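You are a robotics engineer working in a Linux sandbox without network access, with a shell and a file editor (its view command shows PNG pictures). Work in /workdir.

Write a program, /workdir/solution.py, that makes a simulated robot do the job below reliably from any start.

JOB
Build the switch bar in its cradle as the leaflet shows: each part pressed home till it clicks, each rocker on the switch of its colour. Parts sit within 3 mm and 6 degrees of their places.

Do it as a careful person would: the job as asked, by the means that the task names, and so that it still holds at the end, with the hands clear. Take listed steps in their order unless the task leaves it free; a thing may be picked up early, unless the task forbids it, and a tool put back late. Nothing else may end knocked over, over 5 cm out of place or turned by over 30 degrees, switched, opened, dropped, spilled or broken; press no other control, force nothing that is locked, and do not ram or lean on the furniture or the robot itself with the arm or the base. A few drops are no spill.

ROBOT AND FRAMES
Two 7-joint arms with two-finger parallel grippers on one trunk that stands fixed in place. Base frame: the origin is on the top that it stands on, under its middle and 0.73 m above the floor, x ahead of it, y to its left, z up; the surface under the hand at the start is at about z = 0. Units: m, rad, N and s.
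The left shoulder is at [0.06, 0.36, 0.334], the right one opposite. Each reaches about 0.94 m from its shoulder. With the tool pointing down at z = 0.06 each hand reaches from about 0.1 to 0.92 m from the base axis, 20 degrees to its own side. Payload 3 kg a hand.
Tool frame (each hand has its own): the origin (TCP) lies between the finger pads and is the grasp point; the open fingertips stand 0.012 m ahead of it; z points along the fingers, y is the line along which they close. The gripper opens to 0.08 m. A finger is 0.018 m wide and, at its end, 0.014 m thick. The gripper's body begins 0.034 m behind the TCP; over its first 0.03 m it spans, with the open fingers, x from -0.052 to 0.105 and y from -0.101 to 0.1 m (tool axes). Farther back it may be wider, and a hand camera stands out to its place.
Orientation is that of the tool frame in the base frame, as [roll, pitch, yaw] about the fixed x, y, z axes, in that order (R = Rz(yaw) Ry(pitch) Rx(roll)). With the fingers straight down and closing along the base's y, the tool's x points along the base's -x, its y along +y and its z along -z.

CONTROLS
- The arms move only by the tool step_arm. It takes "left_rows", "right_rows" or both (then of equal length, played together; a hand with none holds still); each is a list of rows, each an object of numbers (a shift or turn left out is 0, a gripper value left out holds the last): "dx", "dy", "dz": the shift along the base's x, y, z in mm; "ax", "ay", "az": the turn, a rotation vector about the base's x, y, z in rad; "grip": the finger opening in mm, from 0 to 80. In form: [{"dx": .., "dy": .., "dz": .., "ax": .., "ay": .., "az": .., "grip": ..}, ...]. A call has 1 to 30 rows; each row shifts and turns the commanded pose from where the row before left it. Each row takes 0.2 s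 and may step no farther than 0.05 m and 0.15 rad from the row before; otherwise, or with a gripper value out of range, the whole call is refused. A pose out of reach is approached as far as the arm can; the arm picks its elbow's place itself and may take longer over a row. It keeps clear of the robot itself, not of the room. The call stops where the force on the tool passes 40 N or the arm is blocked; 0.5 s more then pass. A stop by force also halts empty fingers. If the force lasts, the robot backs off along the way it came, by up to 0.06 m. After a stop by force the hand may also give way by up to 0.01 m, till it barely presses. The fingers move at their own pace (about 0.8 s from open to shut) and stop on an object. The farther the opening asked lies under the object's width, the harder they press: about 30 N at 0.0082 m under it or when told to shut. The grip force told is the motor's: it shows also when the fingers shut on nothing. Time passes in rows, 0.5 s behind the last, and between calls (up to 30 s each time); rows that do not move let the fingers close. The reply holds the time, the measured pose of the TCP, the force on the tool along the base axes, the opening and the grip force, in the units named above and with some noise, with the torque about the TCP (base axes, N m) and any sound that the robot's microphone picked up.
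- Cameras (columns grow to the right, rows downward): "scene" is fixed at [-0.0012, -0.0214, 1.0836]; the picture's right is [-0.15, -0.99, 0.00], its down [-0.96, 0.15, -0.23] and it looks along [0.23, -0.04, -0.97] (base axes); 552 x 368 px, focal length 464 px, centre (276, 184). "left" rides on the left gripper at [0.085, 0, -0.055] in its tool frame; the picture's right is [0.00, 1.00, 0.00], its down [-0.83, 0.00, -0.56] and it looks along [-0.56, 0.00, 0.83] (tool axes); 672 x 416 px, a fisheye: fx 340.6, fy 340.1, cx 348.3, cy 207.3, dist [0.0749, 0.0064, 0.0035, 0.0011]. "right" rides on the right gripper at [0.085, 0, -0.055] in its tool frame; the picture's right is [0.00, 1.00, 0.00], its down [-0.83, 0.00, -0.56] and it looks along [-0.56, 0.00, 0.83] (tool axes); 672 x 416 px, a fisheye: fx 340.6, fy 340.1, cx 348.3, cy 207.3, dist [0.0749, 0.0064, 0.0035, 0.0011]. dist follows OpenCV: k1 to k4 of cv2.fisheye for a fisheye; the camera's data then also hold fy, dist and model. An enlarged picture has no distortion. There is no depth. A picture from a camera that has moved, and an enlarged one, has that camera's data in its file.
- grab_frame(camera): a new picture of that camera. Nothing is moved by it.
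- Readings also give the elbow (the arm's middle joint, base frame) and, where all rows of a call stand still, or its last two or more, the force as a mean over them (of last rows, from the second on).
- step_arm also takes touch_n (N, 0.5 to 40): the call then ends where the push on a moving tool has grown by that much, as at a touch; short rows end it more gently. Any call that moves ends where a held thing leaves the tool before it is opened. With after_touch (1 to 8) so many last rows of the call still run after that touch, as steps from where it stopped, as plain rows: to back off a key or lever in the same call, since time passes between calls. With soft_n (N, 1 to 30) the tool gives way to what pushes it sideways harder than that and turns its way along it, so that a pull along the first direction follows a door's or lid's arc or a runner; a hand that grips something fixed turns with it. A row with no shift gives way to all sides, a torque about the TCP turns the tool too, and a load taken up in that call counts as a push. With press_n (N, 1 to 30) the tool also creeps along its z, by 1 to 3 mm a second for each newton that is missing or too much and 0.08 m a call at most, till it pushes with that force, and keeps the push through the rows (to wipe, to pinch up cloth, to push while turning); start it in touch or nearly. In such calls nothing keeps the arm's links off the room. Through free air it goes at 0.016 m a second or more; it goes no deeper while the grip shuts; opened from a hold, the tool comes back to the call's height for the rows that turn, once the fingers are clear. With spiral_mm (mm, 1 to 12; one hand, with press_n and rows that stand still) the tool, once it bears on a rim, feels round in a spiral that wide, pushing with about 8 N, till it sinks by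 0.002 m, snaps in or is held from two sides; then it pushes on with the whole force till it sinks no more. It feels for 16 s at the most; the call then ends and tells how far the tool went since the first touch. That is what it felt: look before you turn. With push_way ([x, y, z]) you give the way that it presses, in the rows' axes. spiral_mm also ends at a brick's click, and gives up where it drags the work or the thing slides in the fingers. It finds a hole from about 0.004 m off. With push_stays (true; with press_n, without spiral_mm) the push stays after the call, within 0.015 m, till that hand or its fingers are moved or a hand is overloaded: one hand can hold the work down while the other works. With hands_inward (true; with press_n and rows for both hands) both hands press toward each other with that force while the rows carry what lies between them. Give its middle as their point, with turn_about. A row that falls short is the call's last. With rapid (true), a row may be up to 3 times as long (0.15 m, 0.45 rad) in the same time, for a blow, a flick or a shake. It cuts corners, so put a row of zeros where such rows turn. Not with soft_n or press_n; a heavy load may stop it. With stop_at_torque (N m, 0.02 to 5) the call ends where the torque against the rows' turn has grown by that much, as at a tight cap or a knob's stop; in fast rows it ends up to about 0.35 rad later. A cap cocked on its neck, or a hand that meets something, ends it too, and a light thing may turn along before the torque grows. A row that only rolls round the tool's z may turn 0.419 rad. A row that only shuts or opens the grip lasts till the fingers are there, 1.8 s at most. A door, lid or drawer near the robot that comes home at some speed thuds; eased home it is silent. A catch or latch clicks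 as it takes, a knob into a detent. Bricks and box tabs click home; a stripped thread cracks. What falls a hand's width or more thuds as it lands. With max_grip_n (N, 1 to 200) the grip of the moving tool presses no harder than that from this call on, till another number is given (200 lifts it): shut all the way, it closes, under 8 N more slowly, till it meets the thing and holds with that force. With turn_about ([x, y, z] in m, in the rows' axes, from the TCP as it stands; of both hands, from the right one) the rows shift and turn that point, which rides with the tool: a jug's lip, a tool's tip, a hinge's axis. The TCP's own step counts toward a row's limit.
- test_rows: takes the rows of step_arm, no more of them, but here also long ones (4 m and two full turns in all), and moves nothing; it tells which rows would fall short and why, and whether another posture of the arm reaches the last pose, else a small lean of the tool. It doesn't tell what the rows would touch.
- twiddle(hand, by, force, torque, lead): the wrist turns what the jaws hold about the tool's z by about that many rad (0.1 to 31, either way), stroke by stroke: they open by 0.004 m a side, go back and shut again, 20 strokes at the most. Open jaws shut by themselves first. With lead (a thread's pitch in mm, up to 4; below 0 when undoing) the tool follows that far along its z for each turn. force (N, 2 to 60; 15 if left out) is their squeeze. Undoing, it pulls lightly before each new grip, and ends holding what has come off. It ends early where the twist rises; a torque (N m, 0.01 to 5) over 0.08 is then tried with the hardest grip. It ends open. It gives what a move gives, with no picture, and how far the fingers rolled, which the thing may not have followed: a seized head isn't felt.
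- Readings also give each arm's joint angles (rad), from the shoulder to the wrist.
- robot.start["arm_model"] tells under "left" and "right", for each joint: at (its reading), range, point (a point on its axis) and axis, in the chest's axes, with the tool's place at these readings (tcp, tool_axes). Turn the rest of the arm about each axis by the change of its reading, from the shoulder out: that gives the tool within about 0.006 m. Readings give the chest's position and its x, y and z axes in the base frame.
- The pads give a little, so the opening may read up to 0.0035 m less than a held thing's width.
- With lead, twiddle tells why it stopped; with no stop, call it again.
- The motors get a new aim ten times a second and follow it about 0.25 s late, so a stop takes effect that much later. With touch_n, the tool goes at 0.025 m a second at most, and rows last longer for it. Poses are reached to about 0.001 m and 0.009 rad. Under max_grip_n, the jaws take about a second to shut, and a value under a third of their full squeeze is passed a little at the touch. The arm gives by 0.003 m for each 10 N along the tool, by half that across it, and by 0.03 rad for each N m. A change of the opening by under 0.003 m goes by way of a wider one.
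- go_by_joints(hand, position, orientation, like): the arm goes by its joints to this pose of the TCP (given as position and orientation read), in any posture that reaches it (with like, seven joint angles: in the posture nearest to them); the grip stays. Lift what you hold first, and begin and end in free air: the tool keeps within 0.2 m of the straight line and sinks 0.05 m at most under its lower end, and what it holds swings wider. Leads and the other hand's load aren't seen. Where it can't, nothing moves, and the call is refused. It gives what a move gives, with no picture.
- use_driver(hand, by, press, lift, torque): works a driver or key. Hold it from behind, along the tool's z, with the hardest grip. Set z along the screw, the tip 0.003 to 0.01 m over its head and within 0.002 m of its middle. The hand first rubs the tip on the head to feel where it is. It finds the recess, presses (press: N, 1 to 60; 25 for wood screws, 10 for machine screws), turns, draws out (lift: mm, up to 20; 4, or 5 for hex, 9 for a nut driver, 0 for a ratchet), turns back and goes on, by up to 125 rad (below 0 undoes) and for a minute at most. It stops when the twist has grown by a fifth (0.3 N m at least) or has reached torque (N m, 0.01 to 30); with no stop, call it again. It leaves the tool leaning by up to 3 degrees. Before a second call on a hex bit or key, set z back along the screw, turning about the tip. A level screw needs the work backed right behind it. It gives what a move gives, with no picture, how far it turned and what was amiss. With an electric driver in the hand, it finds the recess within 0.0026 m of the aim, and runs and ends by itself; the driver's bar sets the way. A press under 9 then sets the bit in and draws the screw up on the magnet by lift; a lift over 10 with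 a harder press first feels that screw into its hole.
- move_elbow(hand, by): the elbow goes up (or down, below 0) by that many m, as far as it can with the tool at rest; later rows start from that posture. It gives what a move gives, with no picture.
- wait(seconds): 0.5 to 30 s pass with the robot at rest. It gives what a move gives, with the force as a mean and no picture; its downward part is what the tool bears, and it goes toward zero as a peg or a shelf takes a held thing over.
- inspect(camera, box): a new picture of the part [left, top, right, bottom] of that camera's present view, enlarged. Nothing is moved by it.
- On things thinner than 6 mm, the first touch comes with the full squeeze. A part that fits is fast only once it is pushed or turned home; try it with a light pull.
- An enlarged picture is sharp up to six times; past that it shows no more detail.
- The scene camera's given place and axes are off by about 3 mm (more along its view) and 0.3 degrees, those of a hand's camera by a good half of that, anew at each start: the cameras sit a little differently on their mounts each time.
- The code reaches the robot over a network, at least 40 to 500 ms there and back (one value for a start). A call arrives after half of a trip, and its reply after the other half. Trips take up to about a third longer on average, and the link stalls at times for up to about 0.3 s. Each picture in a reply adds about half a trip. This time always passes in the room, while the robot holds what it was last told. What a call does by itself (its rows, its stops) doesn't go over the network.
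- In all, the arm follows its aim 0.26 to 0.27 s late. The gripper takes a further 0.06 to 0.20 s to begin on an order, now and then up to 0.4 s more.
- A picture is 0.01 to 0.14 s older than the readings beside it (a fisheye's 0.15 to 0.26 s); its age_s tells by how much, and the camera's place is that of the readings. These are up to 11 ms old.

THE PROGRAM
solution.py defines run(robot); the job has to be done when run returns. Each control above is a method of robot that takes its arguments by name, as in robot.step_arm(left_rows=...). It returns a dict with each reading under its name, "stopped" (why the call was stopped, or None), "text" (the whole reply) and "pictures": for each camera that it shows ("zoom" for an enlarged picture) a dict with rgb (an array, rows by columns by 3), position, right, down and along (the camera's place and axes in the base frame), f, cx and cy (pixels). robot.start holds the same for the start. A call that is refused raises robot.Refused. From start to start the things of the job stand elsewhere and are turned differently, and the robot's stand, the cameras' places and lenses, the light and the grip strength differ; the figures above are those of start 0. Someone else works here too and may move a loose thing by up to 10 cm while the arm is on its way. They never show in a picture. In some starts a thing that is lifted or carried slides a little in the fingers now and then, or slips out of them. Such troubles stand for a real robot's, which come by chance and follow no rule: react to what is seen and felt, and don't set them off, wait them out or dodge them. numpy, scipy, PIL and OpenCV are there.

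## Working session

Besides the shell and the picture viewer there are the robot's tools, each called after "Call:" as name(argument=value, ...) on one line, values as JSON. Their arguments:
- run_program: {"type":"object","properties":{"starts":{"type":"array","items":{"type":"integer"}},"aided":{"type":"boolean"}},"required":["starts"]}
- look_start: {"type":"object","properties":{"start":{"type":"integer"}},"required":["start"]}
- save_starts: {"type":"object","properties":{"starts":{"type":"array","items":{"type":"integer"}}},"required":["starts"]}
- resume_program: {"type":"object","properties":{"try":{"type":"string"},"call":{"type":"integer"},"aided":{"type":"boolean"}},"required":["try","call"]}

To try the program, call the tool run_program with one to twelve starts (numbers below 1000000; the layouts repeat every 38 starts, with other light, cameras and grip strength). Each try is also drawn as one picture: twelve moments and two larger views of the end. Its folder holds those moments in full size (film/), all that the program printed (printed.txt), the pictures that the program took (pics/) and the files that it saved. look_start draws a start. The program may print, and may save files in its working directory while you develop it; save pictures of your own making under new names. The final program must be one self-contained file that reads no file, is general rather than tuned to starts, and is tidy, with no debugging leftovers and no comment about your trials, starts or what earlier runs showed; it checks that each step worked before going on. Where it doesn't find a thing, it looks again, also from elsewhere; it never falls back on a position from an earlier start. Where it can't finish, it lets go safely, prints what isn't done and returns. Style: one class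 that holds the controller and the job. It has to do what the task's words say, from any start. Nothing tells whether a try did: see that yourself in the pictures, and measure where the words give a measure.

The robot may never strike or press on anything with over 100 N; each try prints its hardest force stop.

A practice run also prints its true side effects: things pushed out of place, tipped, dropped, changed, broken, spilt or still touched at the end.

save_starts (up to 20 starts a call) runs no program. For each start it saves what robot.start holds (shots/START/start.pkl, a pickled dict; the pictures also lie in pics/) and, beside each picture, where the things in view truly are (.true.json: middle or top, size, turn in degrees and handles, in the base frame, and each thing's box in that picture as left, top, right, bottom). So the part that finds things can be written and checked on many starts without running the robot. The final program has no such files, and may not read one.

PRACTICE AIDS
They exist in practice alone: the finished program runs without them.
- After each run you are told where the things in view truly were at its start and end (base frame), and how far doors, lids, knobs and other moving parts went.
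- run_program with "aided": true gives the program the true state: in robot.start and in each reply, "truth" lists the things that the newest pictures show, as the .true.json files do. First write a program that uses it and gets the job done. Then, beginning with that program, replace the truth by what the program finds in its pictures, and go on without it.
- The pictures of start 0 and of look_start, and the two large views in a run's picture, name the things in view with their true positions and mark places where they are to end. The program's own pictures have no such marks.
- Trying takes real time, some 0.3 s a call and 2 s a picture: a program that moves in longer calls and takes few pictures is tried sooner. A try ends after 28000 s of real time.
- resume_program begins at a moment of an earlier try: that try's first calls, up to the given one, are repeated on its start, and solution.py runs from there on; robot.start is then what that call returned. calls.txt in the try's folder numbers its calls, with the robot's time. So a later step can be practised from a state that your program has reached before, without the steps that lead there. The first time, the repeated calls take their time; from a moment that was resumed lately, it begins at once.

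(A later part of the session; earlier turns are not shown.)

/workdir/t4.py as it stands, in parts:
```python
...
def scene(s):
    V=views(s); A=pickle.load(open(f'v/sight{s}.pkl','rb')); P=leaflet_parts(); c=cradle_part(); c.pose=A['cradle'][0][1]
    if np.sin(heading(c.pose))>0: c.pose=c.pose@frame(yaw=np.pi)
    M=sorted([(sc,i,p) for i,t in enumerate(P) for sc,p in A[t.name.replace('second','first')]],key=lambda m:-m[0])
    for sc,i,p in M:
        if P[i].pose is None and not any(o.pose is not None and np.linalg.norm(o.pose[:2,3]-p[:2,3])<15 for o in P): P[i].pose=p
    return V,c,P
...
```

Call:
run_program(starts=[18,36,33,19,13,35,12,9], aided=true)

```text
start 18: the program ran to its end; ended at 866 s after 442 calls; force stops 0; side effects: none; picture: runs/031_start18/film.png
truly, at the start (base frame, m): grey back box middle [0.178, 0.039, 0.013], turned -85.0 degrees; red terminal strip middle [0.171, -0.308, 0.008], turned -100.0 degrees; blue terminal strip middle [0.228, -0.489, 0.008], turned -121.0 degrees; black grid middle [0.482, -0.07, 0.015], turned -90.0 degrees; black pilot module middle [0.41, -0.059, 0.014], turned 124.0 degrees; red switch module middle [0.29, -0.03, 0.013], turned -37.0 degrees; blue switch module middle [0.163, -0.14, 0.013], turned 69.0 degrees; grey dimmer module middle [0.208, -0.2, 0.014], turned 169.0 degrees; white outlet module middle [0.399, 0.036, 0.011], turned -71.0 degrees; white outlet module middle [0.487, 0.135, 0.011], turned -37.0 degrees; white face plate middle [0.483, -0.29, 0.015], turned -90.0 degrees; orange lens middle [0.382, -0.117, 0.007], turned 97.0 degrees; red rocker middle [0.392, -0.269, 0.006], turned 79.0 degrees; blue rocker middle [0.509, -0.437, 0.006], turned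 62.0 degrees; cream dimmer knob middle [0.367, -0.346, 0.008], turned -122.0 degrees; switch bar leaflet middle [0.644, -0.207, 0.133], turned -89.0 degrees
truly, at the end (base frame, m): grey back box middle [0.296, -0.21, 0.021], turned -90.0 degrees; black grid middle [0.296, -0.21, 0.034], turned -90.0 degrees; black pilot module middle [0.296, -0.15, 0.043], turned 90.0 degrees; red switch module middle [0.296, -0.174, 0.042], turned -90.0 degrees; blue switch module middle [0.295, -0.198, 0.042], turned 89.0 degrees; grey dimmer module middle [0.296, -0.222, 0.043], turned 90.0 degrees; white outlet module middle [0.296, -0.27, 0.04], turned -90.0 degrees; white outlet module middle [0.296, -0.246, 0.04], turned -90.0 degrees; white face plate middle [0.296, -0.21, 0.043], turned -90.0 degrees; orange lens middle [0.296, -0.15, 0.057], turned 22.0 degrees; red rocker middle [0.296, -0.174, 0.056], turned 89.0 degrees; blue rocker middle [0.295, -0.198, 0.056], turned -90.0 degrees; cream dimmer knob middle [0.296, -0.223, 0.058], turned 16.0 degrees; cream holder foot middle [0.335, 0.615, 0.012], turned -90.0 degrees; yellow bulb middle [0.435, 0.41, 0.041], turned -90.0 degrees; bulb stand middle [0.435, 0.47, 0.01], turned -90.0 degrees
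The switch bar is built.
:reach :joints :joints back box:joints red strip:reloc red strip:reach blue strip:joints blue strip:joints blue strip:reach grid:joints red rocker:reloc

start 36: the program crashed; ended at 1703 s after 966 calls; force stops 2, the hardest at 40 N; side effects: sb plate is still touched; sb lens is still touched; picture: runs/031_start36/film.png
truly, at the start (base frame, m): grey back box middle [0.35, 0.13, 0.013], turned 92.0 degrees; red terminal strip middle [0.229, -0.107, 0.008], turned -79.0 degrees; blue terminal strip middle [0.349, -0.017, 0.008], turned 25.0 degrees; black grid middle [0.44, 0.2, 0.015], turned -90.0 degrees; black pilot module middle [0.072, 0.24, 0.014], turned -50.0 degrees; red switch module middle [0.229, 0.312, 0.013], turned -15.0 degrees; blue switch module middle [0.206, 0.244, 0.013], turned -8.0 degrees; grey dimmer module middle [0.153, 0.288, 0.014], turned -84.0 degrees; white outlet module middle [0.542, 0.246, 0.011], turned 12.0 degrees; white outlet module middle [0.123, 0.131, 0.011], turned -169.0 degrees; white face plate middle [0.44, -0.02, 0.015], turned -90.0 degrees; orange lens middle [0.154, 0.028, 0.007], turned -159.0 degrees; red rocker middle [0.276, -0.185, 0.006], turned 142.0 degrees; blue rocker middle [0.073, 0.035, 0.006], turned -65.0 degrees; cream dimmer knob middle [0.367, -0.238, 0.008], turned -166.0 degrees; switch bar leaflet middle [0.594, -0.018, 0.133], turned -91.0 degrees
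truly, at the end (base frame, m): grey back box middle [0.246, 0.091, 0.021], turned -90.0 degrees; blue terminal strip middle [0.246, 0.051, 0.019], turned 90.0 degrees; black grid middle [0.246, 0.091, 0.034], turned -90.0 degrees; black pilot module middle [0.072, 0.24, 0.014], turned -50.0 degrees; red switch module middle [0.246, 0.127, 0.042], turned -90.0 degrees; blue switch module middle [0.246, 0.103, 0.042], turned -90.0 degrees; grey dimmer module middle [0.153, 0.288, 0.014], turned -84.0 degrees; white outlet module middle [0.246, 0.03, 0.04], turned -90.0 degrees; white outlet module middle [0.246, 0.055, 0.04], turned 90.0 degrees; white face plate middle [0.246, 0.091, 0.043], turned -90.0 degrees; orange lens middle [0.246, 0.15, 0.053], turned -159.0 degrees; blue rocker middle [0.073, 0.035, 0.006], turned -65.0 degrees; frame rest middle [0.44, 0.09, 0.005], turned -90.0 degrees; brass lamp shell middle [0.28, 0.395, 0.013], turned -90.0 degrees; brass lamp shell middle [0.205, 0.395, 0.013], turned -90.0 degrees; brass lamp shell middle [0.355, 0.395, 0.013], turned -90.0 degrees
pilot:noplan pilot:FAIL red switch:reach dimmer:noplan dimmer:FAIL second outlet:reloc face plate:reach lens:nothome lens:nothome lens:nothome lens:nothome lens:nothome lens:nothome lens:nothome lens:nothome lens:nothome lens:nothome lens:nothome lens:nothome lens:nothome lens:nothome lens:nothome
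time

start 33: the program ran to its end; ended at 151 s after 99 calls; force stops 0; side effects: none; picture: runs/031_start33/film.png
truly, at the start (base frame, m): grey back box middle [0.102, -0.179, 0.013], turned 161.0 degrees; red terminal strip middle [0.22, -0.003, 0.008], turned -94.0 degrees; blue terminal strip middle [0.349, 0.008, 0.008], turned -99.0 degrees; black grid middle [0.485, 0.037, 0.015], turned -92.0 degrees; black pilot module middle [0.212, 0.074, 0.014], turned -128.0 degrees; red switch module middle [0.412, 0.017, 0.013], turned 16.0 degrees; blue switch module middle [0.275, 0.141, 0.013], turned -173.0 degrees; grey dimmer module middle [0.33, 0.1, 0.014], turned 33.0 degrees; white outlet module middle [0.396, 0.139, 0.011], turned -32.0 degrees; white outlet module middle [0.513, 0.239, 0.011], turned 22.0 degrees; white face plate middle [0.479, -0.183, 0.015], turned -92.0 degrees; orange lens middle [0.376, -0.369, 0.007], turned -111.0 degrees; red rocker middle [0.379, -0.098, 0.006], turned 10.0 degrees; blue rocker middle [0.309, -0.372, 0.006], turned 94.0 degrees; cream dimmer knob middle [0.259, -0.213, 0.008], turned -42.0 degrees; switch bar leaflet middle [0.642, -0.035, 0.133], turned -90.0 degrees
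truly, at the end (base frame, m): grey back box middle [0.102, -0.179, 0.013], turned 161.0 degrees; red terminal strip middle [0.22, -0.003, 0.008], turned -94.0 degrees; blue terminal strip middle [0.349, 0.008, 0.008], turned -99.0 degrees; black grid middle [0.485, 0.037, 0.015], turned -92.0 degrees; black pilot module middle [0.212, 0.074, 0.014], turned -128.0 degrees; red switch module middle [0.412, 0.017, 0.013], turned 16.0 degrees; blue switch module middle [0.275, 0.141, 0.013], turned -173.0 degrees; grey dimmer module middle [0.33, 0.1, 0.014], turned 33.0 degrees; white outlet module middle [0.396, 0.139, 0.011], turned -32.0 degrees; white outlet module middle [0.513, 0.239, 0.011], turned 22.0 degrees; white face plate middle [0.479, -0.183, 0.015], turned -92.0 degrees; orange lens middle [0.376, -0.369, 0.007], turned -111.0 degrees; red rocker middle [0.379, -0.098, 0.006], turned 10.0 degrees; blue rocker middle [0.309, -0.372, 0.006], turned 94.0 degrees; cream dimmer knob middle [0.259, -0.213, 0.008], turned -42.0 degrees; yellow bulb middle [0.435, 0.56, 0.041], turned -90.0 degrees
Not fitted: back box, red strip, blue strip, grid, pilot, red switch, blue switch, dimmer, first outlet, second outlet, face plate, lens, red rocker, blue rocker, knob
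back box:reloc back box:joints back box:reach back box:miss back box:reloc back box:joints back box:joints back box:reloc back box:joints back box:joints back box:noplan back box:FAIL

start 19: the program ran to its end; ended at 947 s after 532 calls; force stops 1, the hardest at 40 N; side effects: none; picture: runs/031_start19/film.png
truly, at the start (base frame, m): grey back box middle [0.397, -0.13, 0.013], turned -101.0 degrees; red terminal strip middle [0.176, -0.049, 0.008], turned 177.0 degrees; blue terminal strip middle [0.393, -0.373, 0.008], turned 106.0 degrees; black grid middle [0.499, -0.039, 0.015], turned -92.0 degrees; black pilot module middle [0.156, 0.023, 0.014], turned -13.0 degrees; red switch module middle [0.183, -0.195, 0.013], turned 36.0 degrees; blue switch module middle [0.583, 0.157, 0.013], turned 36.0 degrees; grey dimmer module middle [0.457, 0.124, 0.014], turned -35.0 degrees; white outlet module middle [0.33, 0.088, 0.011], turned 58.0 degrees; white outlet module middle [0.375, 0.032, 0.011], turned -138.0 degrees; white face plate middle [0.491, -0.259, 0.015], turned -92.0 degrees; orange lens middle [0.238, -0.136, 0.007], turned 95.0 degrees; red rocker middle [0.203, 0.018, 0.006], turned 4.0 degrees; blue rocker middle [0.318, -0.41, 0.006], turned -112.0 degrees; frame rest middle [0.495, -0.149, 0.005], turned -92.0 degrees; switch bar leaflet middle [0.647, -0.096, 0.133], turned -90.0 degrees
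truly, at the end (base frame, m): grey back box middle [0.296, -0.11, 0.021], turned -90.0 degrees; red terminal strip middle [0.296, -0.07, 0.019], turned 90.0 degrees; blue terminal strip middle [0.296, -0.15, 0.019], turned -91.0 degrees; black grid middle [0.296, -0.11, 0.034], turned -90.0 degrees; black pilot module middle [0.295, -0.05, 0.043], turned -90.0 degrees; red switch module middle [0.296, -0.074, 0.042], turned 90.0 degrees; blue switch module middle [0.296, -0.098, 0.042], turned 90.0 degrees; grey dimmer module middle [0.296, -0.122, 0.043], turned -90.0 degrees; white outlet module middle [0.296, -0.17, 0.04], turned 90.0 degrees; white outlet module middle [0.296, -0.146, 0.04], turned -90.0 degrees; white face plate middle [0.296, -0.11, 0.043], turned -90.0 degrees; orange lens middle [0.295, -0.05, 0.057], turned -175.0 degrees; red rocker middle [0.296, -0.074, 0.056], turned 91.0 degrees; blue rocker middle [0.296, -0.098, 0.056], turned 91.0 degrees; yellow bulb middle [0.435, 0.51, 0.041], turned -90.0 degrees; bulb stand middle [0.435, 0.57, 0.01], turned -90.0 degrees
Not fitted: knob
blue switch:reloc second outlet:slid2 lens:badgrip blue rocker:joints knob:reach knob:reloc knob:reloc knob:JOINTS? knob:JOINTS? knob:reach knob:gone knob:reach knob:gone knob:reloc knob:gone knob:reach knob:gone knob:reach knob:gone knob:reach knob:miss knob:gone knob:reach knob:gone knob:reach knob:gone knob:reloc knob:miss knob:gone knob:FAIL knob:reach

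start 13: the program ran to its end; ended at 619 s after 355 calls; force stops 0; side effects: none; picture: runs/031_start13/film.png
truly, at the start (base frame, m): grey back box middle [0.397, 0.053, 0.013], turned -87.0 degrees; red terminal strip middle [0.485, -0.24, 0.008], turned 11.0 degrees; blue terminal strip middle [0.157, 0.101, 0.008], turned 171.0 degrees; black grid middle [0.492, 0.161, 0.015], turned -90.0 degrees; black pilot module middle [0.232, 0.049, 0.014], turned 171.0 degrees; red switch module middle [0.147, 0.005, 0.013], turned 160.0 degrees; blue switch module middle [0.515, 0.313, 0.013], turned 43.0 degrees; grey dimmer module middle [0.418, 0.245, 0.014], turned 86.0 degrees; white outlet module middle [0.163, 0.296, 0.011], turned -135.0 degrees; white outlet module middle [0.367, 0.174, 0.011], turned 94.0 degrees; white face plate middle [0.493, -0.059, 0.015], turned -90.0 degrees; orange lens middle [0.227, -0.271, 0.007], turned -159.0 degrees; red rocker middle [0.205, -0.019, 0.006], turned 55.0 degrees; blue rocker middle [0.212, -0.192, 0.006], turned 62.0 degrees; cream dimmer knob middle [0.389, -0.168, 0.008], turned 85.0 degrees; switch bar leaflet middle [0.645, -0.061, 0.133], turned -91.0 degrees
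truly, at the end (base frame, m): grey back box middle [0.295, 0.041, 0.021], turned -90.0 degrees; red terminal strip middle [0.295, 0.081, 0.019], turned 90.0 degrees; black grid middle [0.295, 0.041, 0.034], turned -90.0 degrees; black pilot module middle [0.296, 0.101, 0.043], turned 90.0 degrees; red switch module middle [0.295, 0.077, 0.042], turned 90.0 degrees; blue switch module middle [0.296, 0.053, 0.042], turned -90.0 degrees; grey dimmer module middle [0.295, 0.029, 0.043], turned 90.0 degrees; white outlet module middle [0.295, 0.004, 0.04], turned 89.0 degrees; white outlet module middle [0.295, -0.019, 0.04], turned 90.0 degrees; white face plate middle [0.295, 0.041, 0.044], turned -90.0 degrees; orange lens middle [0.296, 0.101, 0.057], turned -100.0 degrees; red rocker middle [0.296, 0.077, 0.056], turned 90.0 degrees; blue rocker middle [0.296, 0.053, 0.056], turned 90.0 degrees; cream dimmer knob middle [0.295, 0.029, 0.058], turned 114.0 degrees; yellow bulb middle [0.435, 0.66, 0.041], turned -90.0 degrees; wooden lamp base middle [0.305, 0.62, 0.017], turned -90.0 degrees
The switch bar is built.
first outlet:reloc face plate:spiral

start 35: the program ran to its end; ended at 679 s after 386 calls; force stops 0; side effects: none; picture: runs/031_start35/film.png
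truly, at the start (base frame, m): grey back box middle [0.39, -0.099, 0.013], turned -100.0 degrees; red terminal strip middle [0.303, -0.225, 0.008], turned -140.0 degrees; blue terminal strip middle [0.205, -0.053, 0.008], turned 175.0 degrees; black grid middle [0.483, 0.077, 0.015], turned -90.0 degrees; black pilot module middle [0.168, 0.279, 0.014], turned 67.0 degrees; red switch module middle [0.38, 0.146, 0.013], turned 156.0 degrees; blue switch module middle [0.152, -0.01, 0.013], turned -176.0 degrees; grey dimmer module middle [0.268, 0.221, 0.014], turned 88.0 degrees; white outlet module middle [0.235, 0.058, 0.011], turned 143.0 degrees; white outlet module middle [0.22, 0.138, 0.011], turned 66.0 degrees; white face plate middle [0.481, -0.143, 0.015], turned -90.0 degrees; orange lens middle [0.358, -0.275, 0.007], turned 103.0 degrees; red rocker middle [0.353, -0.33, 0.006], turned 62.0 degrees; blue rocker middle [0.2, -0.173, 0.006], turned -7.0 degrees; cream dimmer knob middle [0.202, -0.11, 0.008], turned -161.0 degrees; switch bar leaflet middle [0.636, -0.01, 0.133], turned -90.0 degrees
truly, at the end (base frame, m): grey back box middle [0.295, -0.01, 0.021], turned -90.0 degrees; red terminal strip middle [0.295, 0.03, 0.019], turned -90.0 degrees; black grid middle [0.295, -0.01, 0.034], turned -90.0 degrees; black pilot module middle [0.295, 0.05, 0.043], turned -89.0 degrees; red switch module middle [0.295, 0.026, 0.042], turned -90.0 degrees; blue switch module middle [0.295, 0.002, 0.042], turned -90.0 degrees; grey dimmer module middle [0.295, -0.022, 0.043], turned 90.0 degrees; white outlet module middle [0.295, -0.071, 0.04], turned -90.0 degrees; white outlet module middle [0.295, -0.046, 0.04], turned 90.0 degrees; white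 face plate middle [0.295, -0.01, 0.043], turned -90.0 degrees; orange lens middle [0.295, 0.05, 0.057], turned -122.0 degrees; red rocker middle [0.295, 0.026, 0.056], turned 90.0 degrees; blue rocker middle [0.295, 0.002, 0.056], turned 90.0 degrees; cream dimmer knob middle [0.295, -0.023, 0.058], turned -71.0 degrees; yellow bulb middle [0.435, 0.61, 0.041], turned -90.0 degrees; wooden lamp base middle [0.305, 0.57, 0.017], turned -90.0 degrees
The switch bar is built.
pilot:reloc second outlet:reloc second outlet:miss second outlet:reloc

start 12: the program ran to its end; ended at 765 s after 387 calls; force stops 0; side effects: none; picture: runs/031_start12/film.png
truly, at the start (base frame, m): grey back box middle [0.397, -0.076, 0.013], turned 98.0 degrees; red terminal strip middle [0.089, -0.208, 0.008], turned 30.0 degrees; blue terminal strip middle [0.431, -0.224, 0.008], turned 94.0 degrees; black grid middle [0.49, 0.05, 0.015], turned -90.0 degrees; black pilot module middle [0.323, 0.142, 0.014], turned -62.0 degrees; red switch module middle [0.396, 0.094, 0.013], turned 12.0 degrees; blue switch module middle [0.057, 0.205, 0.013], turned -84.0 degrees; grey dimmer module middle [0.12, 0.064, 0.014], turned -65.0 degrees; white outlet module middle [0.231, 0.071, 0.011], turned -48.0 degrees; white outlet module middle [0.175, -0.092, 0.011], turned -159.0 degrees; white face plate middle [0.49, -0.17, 0.015], turned -90.0 degrees; red rocker middle [0.173, -0.215, 0.006], turned 165.0 degrees; blue rocker middle [0.366, -0.314, 0.006], turned -153.0 degrees; cream dimmer knob middle [0.267, -0.26, 0.008], turned 130.0 degrees; switch bar leaflet middle [0.638, -0.037, 0.133], turned -90.0 degrees; frame rest middle [0.49, -0.06, 0.005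], turned -90.0 degrees
truly, at the end (base frame, m): grey back box middle [0.295, -0.061, 0.021], turned -90.0 degrees; blue terminal strip middle [0.295, -0.101, 0.019], turned 90.0 degrees; black grid middle [0.295, -0.061, 0.034], turned -90.0 degrees; black pilot module middle [0.296, -0.001, 0.043], turned -90.0 degrees; red switch module middle [0.295, -0.025, 0.042], turned -90.0 degrees; blue switch module middle [0.295, -0.049, 0.042], turned -90.0 degrees; grey dimmer module middle [0.295, -0.073, 0.043], turned -90.0 degrees; white outlet module middle [0.295, -0.096, 0.04], turned -90.0 degrees; white outlet module middle [0.295, -0.121, 0.04], turned -90.0 degrees; white face plate middle [0.295, -0.061, 0.044], turned -90.0 degrees; orange lens middle [0.296, -0.001, 0.057], turned -127.0 degrees; red rocker middle [0.295, -0.025, 0.056], turned -90.0 degrees; blue rocker middle [0.295, -0.048, 0.056], turned -90.0 degrees; cream dimmer knob middle [0.295, -0.073, 0.058], turned -140.0 degrees; yellow bulb middle [0.435, 0.56, 0.041], turned -90.0 degrees; wooden lamp base middle [0.305, 0.52, 0.017], turned -90.0 degrees
The switch bar is built.
red strip:reach red strip:reloc red strip:joints red rocker:reloc

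start 9: the program ran to its end; ended at 1341 s after 626 calls; force stops 0; side effects: none; picture: runs/031_start9/film.png
truly, at the start (base frame, m): grey back box middle [0.401, -0.187, 0.013], turned -89.0 degrees; red terminal strip middle [0.127, -0.094, 0.008], turned -131.0 degrees; blue terminal strip middle [0.173, -0.199, 0.008], turned 133.0 degrees; black grid middle [0.49, 0.0, 0.015], turned -90.0 degrees; black pilot module middle [0.402, 0.007, 0.014], turned 59.0 degrees; red switch module middle [0.111, 0.006, 0.013], turned -49.0 degrees; blue switch module middle [0.47, 0.123, 0.013], turned 55.0 degrees; grey dimmer module middle [0.464, 0.233, 0.014], turned -155.0 degrees; white outlet module middle [0.387, 0.144, 0.011], turned 54.0 degrees; white outlet module middle [0.393, -0.06, 0.011], turned -42.0 degrees; white face plate middle [0.49, -0.22, 0.015], turned -90.0 degrees; orange lens middle [0.204, -0.34, 0.007], turned 71.0 degrees; red rocker middle [0.329, -0.322, 0.006], turned 139.0 degrees; blue rocker middle [0.191, -0.053, 0.006], turned 100.0 degrees; cream dimmer knob middle [0.473, -0.413, 0.008], turned 85.0 degrees; switch bar leaflet middle [0.644, -0.089, 0.133], turned -89.0 degrees
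truly, at the end (base frame, m): grey back box middle [0.295, -0.11, 0.021], turned -90.0 degrees; black grid middle [0.295, -0.11, 0.034], turned -90.0 degrees; black pilot module middle [0.296, -0.05, 0.043], turned 89.0 degrees; red switch module middle [0.296, -0.074, 0.042], turned 90.0 degrees; blue switch module middle [0.296, -0.098, 0.042], turned 90.0 degrees; grey dimmer module middle [0.296, -0.122, 0.043], turned 89.0 degrees; white outlet module middle [0.295, -0.17, 0.04], turned 89.0 degrees; white outlet module middle [0.295, -0.146, 0.04], turned -90.0 degrees; white face plate middle [0.295, -0.11, 0.043], turned -91.0 degrees; orange lens middle [0.296, -0.05, 0.057], turned 146.0 degrees; red rocker middle [0.296, -0.074, 0.056], turned 90.0 degrees; blue rocker middle [0.2, -0.08, 0.006], turned 60.0 degrees; cream dimmer knob middle [0.296, -0.122, 0.058], turned -156.0 degrees; yellow bulb middle [0.435, 0.51, 0.041], turned -90.0 degrees; bulb stand middle [0.435, 0.57, 0.01], turned -90.0 degrees; wooden lamp base middle [0.305, 0.47, 0.017], turned -90.0 degrees
Not fitted: blue rocker
blue strip:reloc lens:reach blue rocker:reloc blue rocker:reloc blue rocker:reloc blue rocker:reloc blue rocker:reloc blue rocker:reloc blue rocker:reloc blue rocker:reloc blue rocker:reloc blue rocker:reloc blue rocker:reloc blue rocker:reloc blue rocker:reloc blue rocker:reloc blue rocker:reloc blue rocker:reloc blue rocker:FAIL
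```

```bash
cd /workdir; f(){ tr -s ' ' | cut -c1-${1:-200}; }; echo 33; sed -n '/== back box/,$p' runs/031_start33/log.txt | f 260| head -50; echo 19; sed -n '/== knob/,$p' runs/031_start19/log.txt | f 260| head -42
```

```text
33
== back box t 77.4
 test left 1 29 [ 52. -163.1 20. ] (row 1: the arm would meet the robot's body; short by 0.672 | NO
 test left 1 31 [ 52. -163.1 20. ] (row 1: the arm would meet the robot's body; short by 0.658 | alt
 plan t=104.3 left seats=False cost 53 strain 31 pitch 0 roll 0 w56 open 68 at [ 101.5 -179.6 0. ] tests 3 cpu 2
 ## EVENT reloc
 test left 14 31 [ 52. -163.1 20. ] (row 13: the arm would meet the robot's body; short by 0.026 | alt
 ## EVENT joints
 q [0.77, -0.459, 0.03, 2.517, 0.014, 1.084, 1.21]
 hover v15 True [-0.9 -1.2 -0. 0. 0. 0.5]
 ! 116.3 ["left hand out of reach, approached as far as the arm can: row 6 (row 6: the arm would meet the robot's body; short by 0.004 m and 0.0 rad)"]
 ## EVENT reach
 take False w 67.8 [ 0.5 0.4 -100.5 0.1 0.2 0.4]
 ## EVENT miss
 test left 1 51 [ 102.8 -178.7 20. ] (row 1: the arm would meet the robot's body; short by 0.028 | NO
 test left 1 51 [ 102.8 -178.7 20. ] (row 1: the arm would meet the robot's body; short by 0.101 | NO
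 test left 1 29 [ 53.1 -162.6 20. ] (row 1: the arm would meet the robot's body; short by 0.026 | NO
 test left 1 50 [ 152.4 -194.9 20. ] (row 1: the arm would meet the robot's body; short by 0.025 | NO
 test left 1 50 [ 152.4 -194.9 20. ] (row 1: the arm would meet the robot's body; short by 0.133 | NO
 plan t=118.7 left seats=False cost 71 strain 31 pitch 0 roll 0 w56 open 68 at [ 102.8 -178.7 0. ] tests 6 cpu 2
 ## EVENT reloc
 test left 3 31 [ 53.1 -162.6 20. ] (row 3: the arm would meet the robot's body; short by 0.08 m | NO
 test left 1 72 [ 52.9 -162.2 340. ] (row 1: the arm would meet the other arm; short by 0.085 m a | NO
 ## EVENT joints
 q [0.764, -0.457, 0.033, 2.515, 0.017, 1.087, 1.197]
 test left 13 31 [ 53.1 -162.6 20. ] (row 12: the arm would meet the robot's body; short by 0.011 | NO
 ## EVENT joints
 q [0.731, 0.426, 0.822, 2.293, -0.553, 0.623, 1.662]
 test left 3 31 [ 53.1 -162.6 20. ] (row 3: the arm would meet the robot's body; short by 0.01 m | NO
 test left 1 51 [ 102.8 -178.7 20. ] (row 1: the arm would meet the robot's body; short by 0.107 | NO
 test left 1 51 [ 102.8 -178.7 20. ] (row 1: the arm would meet the robot's body; short by 0.102 | NO
 test left 1 29 [ 53.1 -162.6 20. ] (row 1: the arm would meet the robot's body; short by 0.094 | NO
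 test left 1 50 [ 152.4 -194.9 20. ] (row 1: the arm would meet the robot's body; short by 0.138 | NO
 test left 1 50 [ 152.4 -194.9 20. ] (row 1: the arm would meet the robot's body; short by 0.134 | NO
 plan t=129.4 left seats=False cost 91 strain 31 pitch 0 roll 0 w56 open 68 at [ 102.8 -178.7 0. ] tests 6 cpu 2
 ## EVENT reloc
 test left 3 31 [ 53.1 -162.6 20. ] (row 3: the arm would meet the robot's body; short by 0.01 m | NO
 test left 1 69 [ 52.5 -162.9 340. ] (row 1: the arm would meet the other arm; short by 0.085 m a | NO
 ## EVENT joints
 q [0.77, -0.459, 0.026, 2.519, 0.016, 1.082, 1.199]
 test left 13 31 [ 53.1 -162.6 20. ] (row 12: the arm would meet the robot's body; short by 0.012 | NO
 ## EVENT joints
 q [0.738, 0.422, 0.815, 2.297, -0.546, 0.618, 1.653]
 test left 3 31 [ 53.1 -162.6 20. ] (row 2: the arm would meet the robot's body; short by 0.005 | NO
 test left 1 51 [ 102.8 -178.7 20. ] (row 1: the arm would meet the robot's body; short by 0.107 | NO
 test left 1 51 [ 102.8 -178.7 20. ] (row 1: the arm would meet the robot's body; short by 0.102 | NO
 test left 1 50 [ 152.4 -194.9 20. ] (row 1: the arm would meet the robot's body; short by 0.138 | NO
 test left 1 50 [ 152.4 -194.9 20. ] (row 1: the arm would meet the robot's body; short by 0.134 | NO
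 test left 1 29 [ 53.1 -162.6 20. ] (row 1: the arm would meet the robot's body; short by 0.093 | NO
 test left 1 31 [ 53.1 -162.6 20. ] (row 1: the arm would meet the robot's body; short by 0.081 | NO
 ## EVENT noplan
19
== knob t 607.8
 ! 622.9 ['stops so far: 1']
 ! 624.0 ['right hand out of reach, approached as far as the arm can: row 1', 'stops so far: 1']
 ## EVENT reach
 elbow 496 -> 559 (640) 1s [-2.829, 0.967, 2.311, 2.534, -0.66, 1.421, 0.572]
 test left 1 15 [ 49.9 -222.7 16.4] (row 1: the arm would meet the robot's body; short by 0.737 | alt
 plan t=624.0 left seats=False cost 41 strain 15 pitch -26 roll 0 w20 open 26 at [ 48.6 -227.6 0. ] tests 2 cpu 10
 ## EVENT reloc
 ! 633.0 ['stops so far: 1']
 ! 634.6 ['stops so far: 2', "stopped in row 4 (left hand): the arm was blocked (arm near the robot's body); the commanded pose is now the measured one"]
 plan t=634.6 left seats=False cost 59 strain 15 pitch -26 roll 0 w20 open 26 at [ 48.6 -227.6 0. ] tests 1 cpu 10
 ## EVENT reloc
 ! 646.3 ['stops so far: 2']
 hover v77 True [-1.6 0.2 0. 0. 0. 0. ]
 ! 648.2 ['stops so far: 2']
 ! 651.2 ['stops so far: 2']
 ! 652.4 ['stops so far: 2']
 take True w 18.7 [-0.3 -0.6 0.3 0.1 0.2 -0.2]
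 grip v78 [-0.2 -0.1 -0. -0.2 -0.2 0.1] bias [ 0.2 -0. -0.3 -0.1 -0.2 0. ] agree 0.74
 ! 654.5 ['stops so far: 2']
 test left 14 0 [ 362.7 -295.5 16.3] (row 2: the arm would meet the robot's body; short by 0.02 m | alt
 test left 1 73 [ 49.1 -224. 340. ] (row 1: the arm would meet the robot's body; short by 0.176 | NO
 test left 1 16 [ 49.1 -224. 250. ] (row 1: the arm would meet the robot's body; short by 0.087 | NO
 test left 1 15 [ 49.1 -224. 170. ] (row 1: the arm would meet the robot's body; short by 0.007 | NO
 ! 655.9 ['stops so far: 3', "stopped in row 3 (left hand): the arm was blocked (arm near the robot's body); the commanded pose is now the measured one"]
 ## EVENT JOINTS?
 q [1.278, 0.569, 0.297, 2.323, 0.077, -0.164, -0.414]
 test left 1 72 [ 49.9 -224.4 340. ] (row 1: the arm would meet the robot's body; short by 0.175 | NO
 test left 1 16 [ 49.9 -224.4 250. ] (row 1: the arm would meet the robot's body; short by 0.085 | NO
 test left 1 15 [ 49.9 -224.4 170. ] (row 1: the arm would meet the robot's body; short by 0.004 | NO
 ! 657.0 ['stops so far: 4', "stopped in row 2 (left hand): the arm was blocked (arm near the robot's body); the commanded pose is now the measured one"]
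 ## EVENT JOINTS?
 q [1.278, 0.569, 0.297, 2.325, 0.075, -0.164, -0.412]
 ! 658.3 ['stops so far: 4']
 ! 660.3 ['stops so far: 4']
 ! 663.0 ['stops so far: 4']
 ! 664.2 ['stops so far: 4']
 ! 666.4 ['stops so far: 4']
 ! 673.4 ['stops so far: 4']
 ! 674.8 ['stops so far: 4']
 ! 678.1 ['stops so far: 4']
 ! 679.3 ['stops so far: 4']
```

```bash
cd /workdir; f(){ tr -s ' ' | cut -c1-${1:-200}; }; echo 9; sed -n '/== blue rocker/,$p' runs/031_start9/log.txt | f 160| head -22; echo; grep -h -B1 "EVENT reach" runs/031_start{18,36,12,9}/log.txt | grep '!' | f 240; grep -h elbow runs/031_*/log.txt | f | head -12; grep -h -o 'agree .*' runs/031_*/log.txt | sort | head -14 | tr '\n' ' '; grep -h "^   test" runs/031_start18/log.txt | f | head -20
```

```text
9
== blue rocker t 665.7
 plan t=665.7 left seats=False cost 15 strain 0 pitch 0 roll 0 w19 open 31 at [191.4 -53.4 0. ] tests 0 cpu 3
 ## EVENT reloc
 hover v70 True [0. 1.1 0. 0. 0. 0.1]
 take True w 18.4 [ 0.3 -0.2 0.6 -0.2 0.1 -0.2]
 grip v71 [-0.7 -0.1 -0.6 0.2 -0.1 0. ] bias [-0.3 -0.1 0.2 -0.3 -1.9 0.1] agree 0.95
 elbow 612 -> 654 (659) 2s [0.257, -0.396, 0.431, 2.423, 0.447, 1.524, 0.506]
 find v72 True [199. -78.8 57.9] [200.4 -80.1 0. 0. 0. 59.4]
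 truth {'name': 'blue rocker', 'centre': [0.2, -0.08, 0.006], 'size': [0.019, 0.028, 0.011], 'yaw': 59.0, 'tilt': 0, 'foot_top_z': [0.0, 0.011]}
 plan t=710.6 right seats=False cost 16 strain 1 pitch 8 roll 0 w19 open 31 at [200.4 -80.1 0. ] tests 0 cpu 3
 ## EVENT reloc
 hover v73 True [0.2 0.2 0. 0. 0. 0.1]
 take True w 18.2 [-0.6 -0.5 -0.2 0.1 0.2 -0.2]
 grip v74 [ 0.3 0.1 0.2 -0.1 -0.2 0. ] bias [ 0.6 -0. -0.5 -0. -2.6 0. ] agree 0.61
 find v75 True [198.8 -78.7 59.7] [201.1 -79.8 0. 0. 0. 59.4]
 truth {'name': 'blue rocker', 'centre': [0.2, -0.08, 0.006], 'size': [0.019, 0.028, 0.011], 'yaw': 60.0, 'tilt': 0, 'foot_top_z': [0.0, 0.011]}
 plan t=750.0 right seats=False cost 16 strain 1 pitch 8 roll 0 w19 open 31 at [201.1 -79.8 0. ] tests 0 cpu 3
 ## EVENT reloc
 hover v76 True [-0.4 0.6 0. 0. 0. 0.3]
 take True w 18.2 [0.2 0.8 0.2 0.1 0.1 0.2]
 grip v77 [-0.3 0. -0.2 -0.1 -0.1 -0. ] bias [ 0.6 0. -0.4 0.1 -2.6 -0. ] agree 0.67
 find v78 True [199.4 -79.7 59.5] [200.5 -80.3 0. 0. 0. 59.8]

 ! 55.7 ['left hand out of reach, approached as far as the arm can: row 1']
 ! 230.9 ['left hand out of reach, approached as far as the arm can: row 1']
 ! 306.3 ['right hand out of reach, approached as far as the arm can: row 1']
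 ! 275.2 ['right hand out of reach, approached as far as the arm can: row 1', 'stops so far: 1, the hardest at 40 N']
 ! 538.2 ['left hand out of reach, approached as far as the arm can: row 1 (row 1: joint 1 at its end (1 is at the shoulder); short by 0.007 m and 0.0 rad)', 'stops so far: 1, the hardest at 40 N']
 ! 158.4 ['right hand out of reach, approached as far as the arm can: row 1']
 ! 600.1 ['left hand out of reach, approached as far as the arm can: row 1']
 elbow 600 -> 637 (640) 2s [-0.398, -0.634, -0.288, 2.574, -0.18, 1.189, 0.134]
 elbow 501 -> 564 (640) 1s [-2.847, 0.944, 2.323, 2.529, -0.641, 1.408, 0.552]
 elbow 590 -> 622 (625) 2s [-0.627, 0.267, 0.553, 2.683, -0.545, 0.271, -0.368]
 elbow 540 -> 571 (572) 2s [0.84, 0.513, 0.234, 2.14, -0.239, 0.513, -0.792]
 elbow 548 -> 639 (641) 2s [-0.48, -0.618, -0.216, 2.573, -0.134, 1.182, 0.096]
 elbow 427 -> 442 (449) 2s [0.951, 0.977, 0.265, 1.309, -0.281, 0.888, -1.389]
 elbow 472 -> 521 (526) 2s [0.965, 0.726, 0.342, 1.833, -0.152, 0.593, -1.271]
 elbow 520 -> 520 (556) 1s [0.597, 0.771, 0.84, 1.676, -0.607, 1.248, 0.182]
 elbow 506 -> 567 (640) 2s [-2.848, 0.939, 2.327, 2.525, -0.634, 1.408, 0.552]
 elbow 492 -> 609 (614) 2s [0.67, 0.335, 0.483, 2.557, -0.496, 0.321, -1.478]
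 elbow 594 -> 594 (657) 1s [-1.96, 0.508, 1.189, 2.754, 2.477, -0.328, -1.201]
 elbow 446 -> 479 (478) 2s [0.92, 0.874, 0.202, 1.489, -0.215, 0.803, -2.128]
agree 0.13 agree 0.55 agree 0.61 agree 0.61 agree 0.61 agree 0.61 agree 0.62 agree 0.63 agree 0.63 agree 0.63 agree 0.63 agree 0.63 agree 0.63 agree 0.64  test right 6 1024 [ 250.7 -255.5 100. ] (row 4: joint 4 at its end (1 is at the shoulder); short by | alt
 test right 8 1024 [ 250.7 -255.5 100. ] (row 7: joint 2, 4 at its end (1 is at the shoulder); short | alt
 test right 13 0 [ 330. -600. 360.] (row 4: joint 5, 6 at its end (1 is at the shoulder); short | alt
 test right 1 6 [ 250.8 -255.6 340. ] (row 1: joint 5, 6 at its end (1 is at the shoulder); short | alt
 test right 1 32 [ 250.8 -255.6 250. ] (row 1: joint 5, 6 at its end (1 is at the shoulder); short | alt
 test left 1 51 [ 180.8 -288.1 19. ] (row 1: the arm would meet the robot's body; short by 0.005 | NO
 test left 1 61 [ 172.8 -307.4 18.1] (row 1: the arm would meet the robot's body; short by 0.032 | NO
 test left 1 63 [ 175.4 -286.4 19. ] (row 1: the arm would meet the robot's body; short by 0.033 | NO
 test left 1 63 [ 180.2 -289.4 18.1] (row 1: the arm would meet the robot's body; short by 0.013 | NO
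 test left 1 67 [ 176. -309.8 19.7] (row 1: the arm would meet the robot's body; short by 0.013 | NO
 test left 1 66 [ 175.8 -284.3 19.7] (row 1: the arm would meet the robot's body; short by 0.05 m | NO
 test left 1 71 [ 172.8 -307.7 18.1] (row 1: the arm would meet the robot's body; short by 0.032 | NO
 test left 1 45 [ 180.9 -304.5 19.8] (row 1: the arm would meet the robot's body; short by 0.009 | NO
 test left 1 64 [ 178.5 -311. 19.7] (row 1: the arm would meet the robot's body; short by 0.01 m | NO
 test left 1 67 [ 175.5 -307.5 18.1] (row 1: the arm would meet the robot's body; short by 0.029 | NO
 test left 1 70 [ 175.4 -286.4 19. ] (row 1: the arm would meet the robot's body; short by 0.063 | NO
 test left 1 72 [ 171.7 -307.8 17. ] (row 1: the arm would meet the other arm; short by 0.046 m a | NO
 test left 1 92 [ 172.1 -305.3 19. ] (row 1: the arm would meet the robot's body; short by 0.059 | NO
 test left 1 74 [ 175.2 -287.8 18.1] (row 1: the arm would meet the robot's body; short by 0.044 | NO
 test left 1 59 [ 178.7 -307.2 19.8] (row 1: the arm would meet the robot's body; short by 0.013 | NO
```

```bash
cd /workdir; f(){ tr -s ' ' | cut -c1-${1:-200}; }; grep -h -B6 -m1 "stops so far" runs/031_start36/log.txt runs/031_start19/log.txt| f 260;  grep -h "stopped in" runs/031_*/log.txt | grep -v "touch\|has grown" | f 220 | sort | uniq | head -20; sed -n '/== pilot/,/== red sw/p' runs/031_start36/log.txt | f 130 | awk 'NR%5==2' | head -20; python - <<'E'
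import cv2,glob,numpy as np
ims=[cv2.resize(cv2.imread(glob.glob(f'shots/{s}/pics/*scene.png')[0]),None,fx=1.4,fy=1.4,interpolation=cv2.INTER_CUBIC) for s in (36,19)]
cv2.imwrite('v/a.png',np.hstack(ims))
E
```

```text
 ! 20.6 ['the right wrist leant on something, up to 24 N', 'stops so far: 1, the hardest at 40 N', 'stopped in row 5 (right hand): the force on the tool passed its limit at 40 N (the readings are from after the stop); the commanded pose is now the measured one
--
 {'touch_n': 7} 20 False [-0.3 -0.3 0.3 -0.3 0.2 0.2] F [-0.4, -0.3, 2.1] click
 {'press_n': 13} 4 True [-0.1 -0.5 -0. -0.2 0.3 0.2] F [-2.4, -3.3, 13.1] click
 home True
 bar v72 [0.27, 1.21, 0.48] 0.74
== blue rocker t 558.3
 plan t=558.3 right seats=True cost 3 strain 2 pitch 8 roll 0 w28 open 40 at [ 317.4 -410.1 0. ] tests 0 cpu 1
 ! 563.5 ['stops so far: 1', "stopped in row 11 (right hand): the arm was blocked (arm near the robot's body); the commanded pose is now the measured one"]
 ! 20.6 ['the right wrist leant on something, up to 24 N', 'stops so far: 1, the hardest at 40 N', 'stopped in row 5 (right hand): the force on the tool passed its limit at 40 N (the readings are from after the stop); th
 ! 563.5 ['stops so far: 1', "stopped in row 11 (right hand): the arm was blocked (arm near the robot's body); the commanded pose is now the measured one"]
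 ! 634.6 ['stops so far: 2', "stopped in row 4 (left hand): the arm was blocked (arm near the robot's body); the commanded pose is now the measured one"]
 ! 655.9 ['stops so far: 3', "stopped in row 3 (left hand): the arm was blocked (arm near the robot's body); the commanded pose is now the measured one"]
 ! 657.0 ['stops so far: 4', "stopped in row 2 (left hand): the arm was blocked (arm near the robot's body); the commanded pose is now the measured one"]
 ! 717.6 ['stops so far: 2, the hardest at 40 N', 'stopped in row 12 (right hand): the force on the tool passed its limit at 40 N (the readings are from after the stop); the commanded pose is now the measured one']
 ! 926.9 ['stops so far: 5, the hardest at 40 N', 'stopped in row 12 (right hand): the force on the tool passed its limit at 40 N (the readings are from after the stop); the commanded pose is now the measured one']
 test right 1 23 [ 71.4 234.8 26. ] (row 1: the arm would meet the robot's body; short by 0.008 | NO
 test right 1 63 [ 71.6 237.2 25.3] (row 1: the arm would meet the robot's body; short by 0.027 | NO
 test right 1 59 [ 81.4 227. 26.1] (row 1: the arm would meet the robot's body; short by 0.616 | NO
 test right 1 68 [ 76.6 232.6 25.3] (row 1: the arm would meet the robot's body; short by 0.718 | NO
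 test left 1 61 [ 81.4 227. 26.1] (row 1: the arm would meet the robot's body; short by 0.346 | NO
 test left 1 71 [ 77.1 232. 26.1] (row 1: the arm would meet the robot's body; short by 0.346 | NO
 test right 1 75 [ 60.3 230.8 25.3] (row 1: the arm would meet the robot's body; short by 0.714 | NO
 test right 1 51 [ 78. 230.9 26. ] (row 1: the arm would meet the robot's body; short by 0.719 | NO
 test right 1 77 [ 73.4 233.7 23.3] (row 1: the arm would meet the robot's body; short by 0.714 | NO
 test right 1 83 [ 72.7 238.1 25.3] (row 1: the arm would meet the robot's body; short by 0.663 | NO
 test right 1 79 [ 79.7 229. 26.2] (row 1: the arm would meet the robot's body; short by 0.655 | NO
 test right 1 87 [ 70.5 239.6 23.3] (row 1: the arm would meet the robot's body; short by 0.72 m | NO
 test right 1 85 [ 61.4 231.8 24.4] (row 1: the arm would meet the robot's body; short by 0.715 | NO
 test left 1 76 [ 73.3 237.7 26.1] (row 1: the arm would meet the robot's body; short by 0.319 | NO
 test left 1 79 [ 56.7 227.7 26.2] (row 1: the arm would meet the robot's body; short by 0.403 | NO
 test right 1 94 [ 71.5 239. 24.4] (row 1: the arm would meet the robot's body; short by 0.707 | NO
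 test right 1 78 [ 60.3 224.5 26.2] (row 1: the arm would meet the robot's body; short by 0.701 | NO
```

View /workdir/v/a.png

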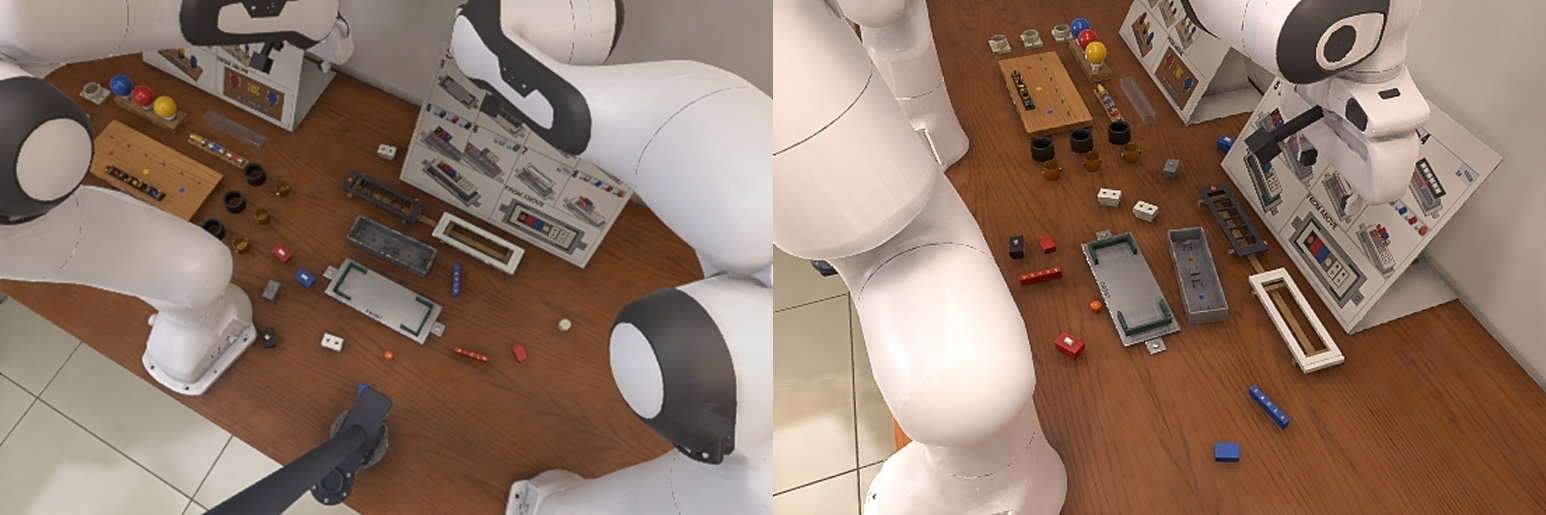

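```bash
cd /workdir; f(){ tr -s ' ' | cut -c1-${1:-200}; }; grep -v "\['stops so far: [0-9]*\(, the hardest at 40 N\)*'\]" runs/031_start19/log.txt > v/l19; grep -A14 -B8 "^   ! 563.5" v/l19 | f 170; echo ......; grep -B12 -A5 "^   ! 717.6" v/l19 | f 170;  echo ......; grep -B8 -A3 "^   ! 926.9" v/l19 | f 170; grep -B3 -A1 'stops so far: 2, the' runs/031_start36/log.txt | head -5 | f 250
```

```text
 {'touch_n': 5} 4 True [-0.5 -0. 14.8 -0.3 0.1 0.2] F [0.2, -0.6, 0.5] 
 ! 551.2 ['heard: snap']
 {'touch_n': 7} 20 False [-0.3 -0.3 0.3 -0.3 0.2 0.2] F [-0.4, -0.3, 2.1] click
 {'press_n': 13} 4 True [-0.1 -0.5 -0. -0.2 0.3 0.2] F [-2.4, -3.3, 13.1] click
 home True
 bar v72 [0.27, 1.21, 0.48] 0.74
== blue rocker t 558.3
 plan t=558.3 right seats=True cost 3 strain 2 pitch 8 roll 0 w28 open 40 at [ 317.4 -410.1 0. ] tests 0 cpu 1
 ! 563.5 ['stops so far: 1', "stopped in row 11 (right hand): the arm was blocked (arm near the robot's body); the commanded pose is now the measured one"]
 plan t=563.5 right seats=True cost 12 strain 3 pitch -8 roll 0 w28 open 40 at [ 317.4 -410.1 0. ] tests 0 cpu 1
 test right 14 3 [ 317.8 -409. 14.8] (row 6: the arm would meet the robot's body; short by 0.006 | alt
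 ## EVENT joints
 q [-0.195, -0.461, 0.007, 2.519, 0.005, 1.082, 1.211]
 elbow 532 -> 601 (596) 1s [-1.527, -0.496, 1.88, 2.976, 1.3, 0.387, 1.028]
 hover v73 True [ 0.2 -0.2 -0. 0. 0. 0.2]
 take True w 27.7 [ 1.3 1.1 -0.9 0.2 0.1 -0. ]
 grip v74 [-1.5 -0. 0.9 -0.2 -0.1 0. ] bias [ 0.7 -0. -0.6 -0. -0.8 0. ] agree 0.92
 slid v75 [ 0.3 -0. -0.2 0. 0. -0. ] w 27.7
 {'touch_n': 5} 4 True [-0.2 -0.2 16. 0.1 0.1 0.2] F [-0.4, 0.3, -0.3] 
 ! 600.6 ['heard: snap', 'stops so far: 1']
 {'touch_n': 7} 20 False [0. 0. 0.5 0. 0.1 0.2] F [-0.2, 0.0, -2.6] click
 {'press_n': 13} 4 True [-0.2 0.1 -0.2 -0.1 0.2 0.3] F [-4.9, -0.8, 9.3] click
 home True
......
......
 plan t=898.6 left seats=True cost 32 strain 0 pitch 16 roll 0 w20 open 32 at [ 297.8 -224.3 0. ] tests 0 cpu 3
 hover v98 False [ 0. -0. 0. 0. 0. -0.]
 ## EVENT gone
 elbow 630 -> 653 (658) 2s [-2.29, 0.37, 2.649, 2.379, 0.031, 1.552, 0.422]
 find v99 True [ 297.8 -224.3 0. ] [ 327.4 -209.2 0. 0. 0. 0. ]
 plan t=915.1 right seats=False cost 26 strain 0 pitch 36 roll 0 w20 open 32 at [ 327.4 -209.2 0. ] tests 0 cpu 3
 ## EVENT reloc
 hover v100 True [2.4 0.1 0. 0. 0. 0. ]
 ! 926.9 ['stops so far: 5, the hardest at 40 N', 'stopped in row 12 (right hand): the force on the tool passed its limit at 40 N (the readings are from after the stop); 
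 take False w 31.9 [ 25.6 0.2 -38.2 -0.1 -0.2 0.2]
 ## EVENT miss
 plan t=937.9 right seats=True cost 49 strain 1 pitch 16 roll 0 w20 open 32 at [ 325.6 -207.6 0. ] tests 0 cpu 2
 ! 712.2 ['stops so far: 1, the hardest at 40 N']
 hover v67 True [0.7 0.7 0. 0. 0. 0. ]
 ! 714.5 ['stops so far: 1, the hardest at 40 N']
 ! 717.6 ['stops so far: 2, the hardest at 40 N', 'stopped in row 12 (right hand): the force on the tool passed its limit at 40 N (the readings are from after the stop); the commanded pose is now the measured one']
 ! 718.8 ['stops so far: 2, the hardest at 40 N']
```

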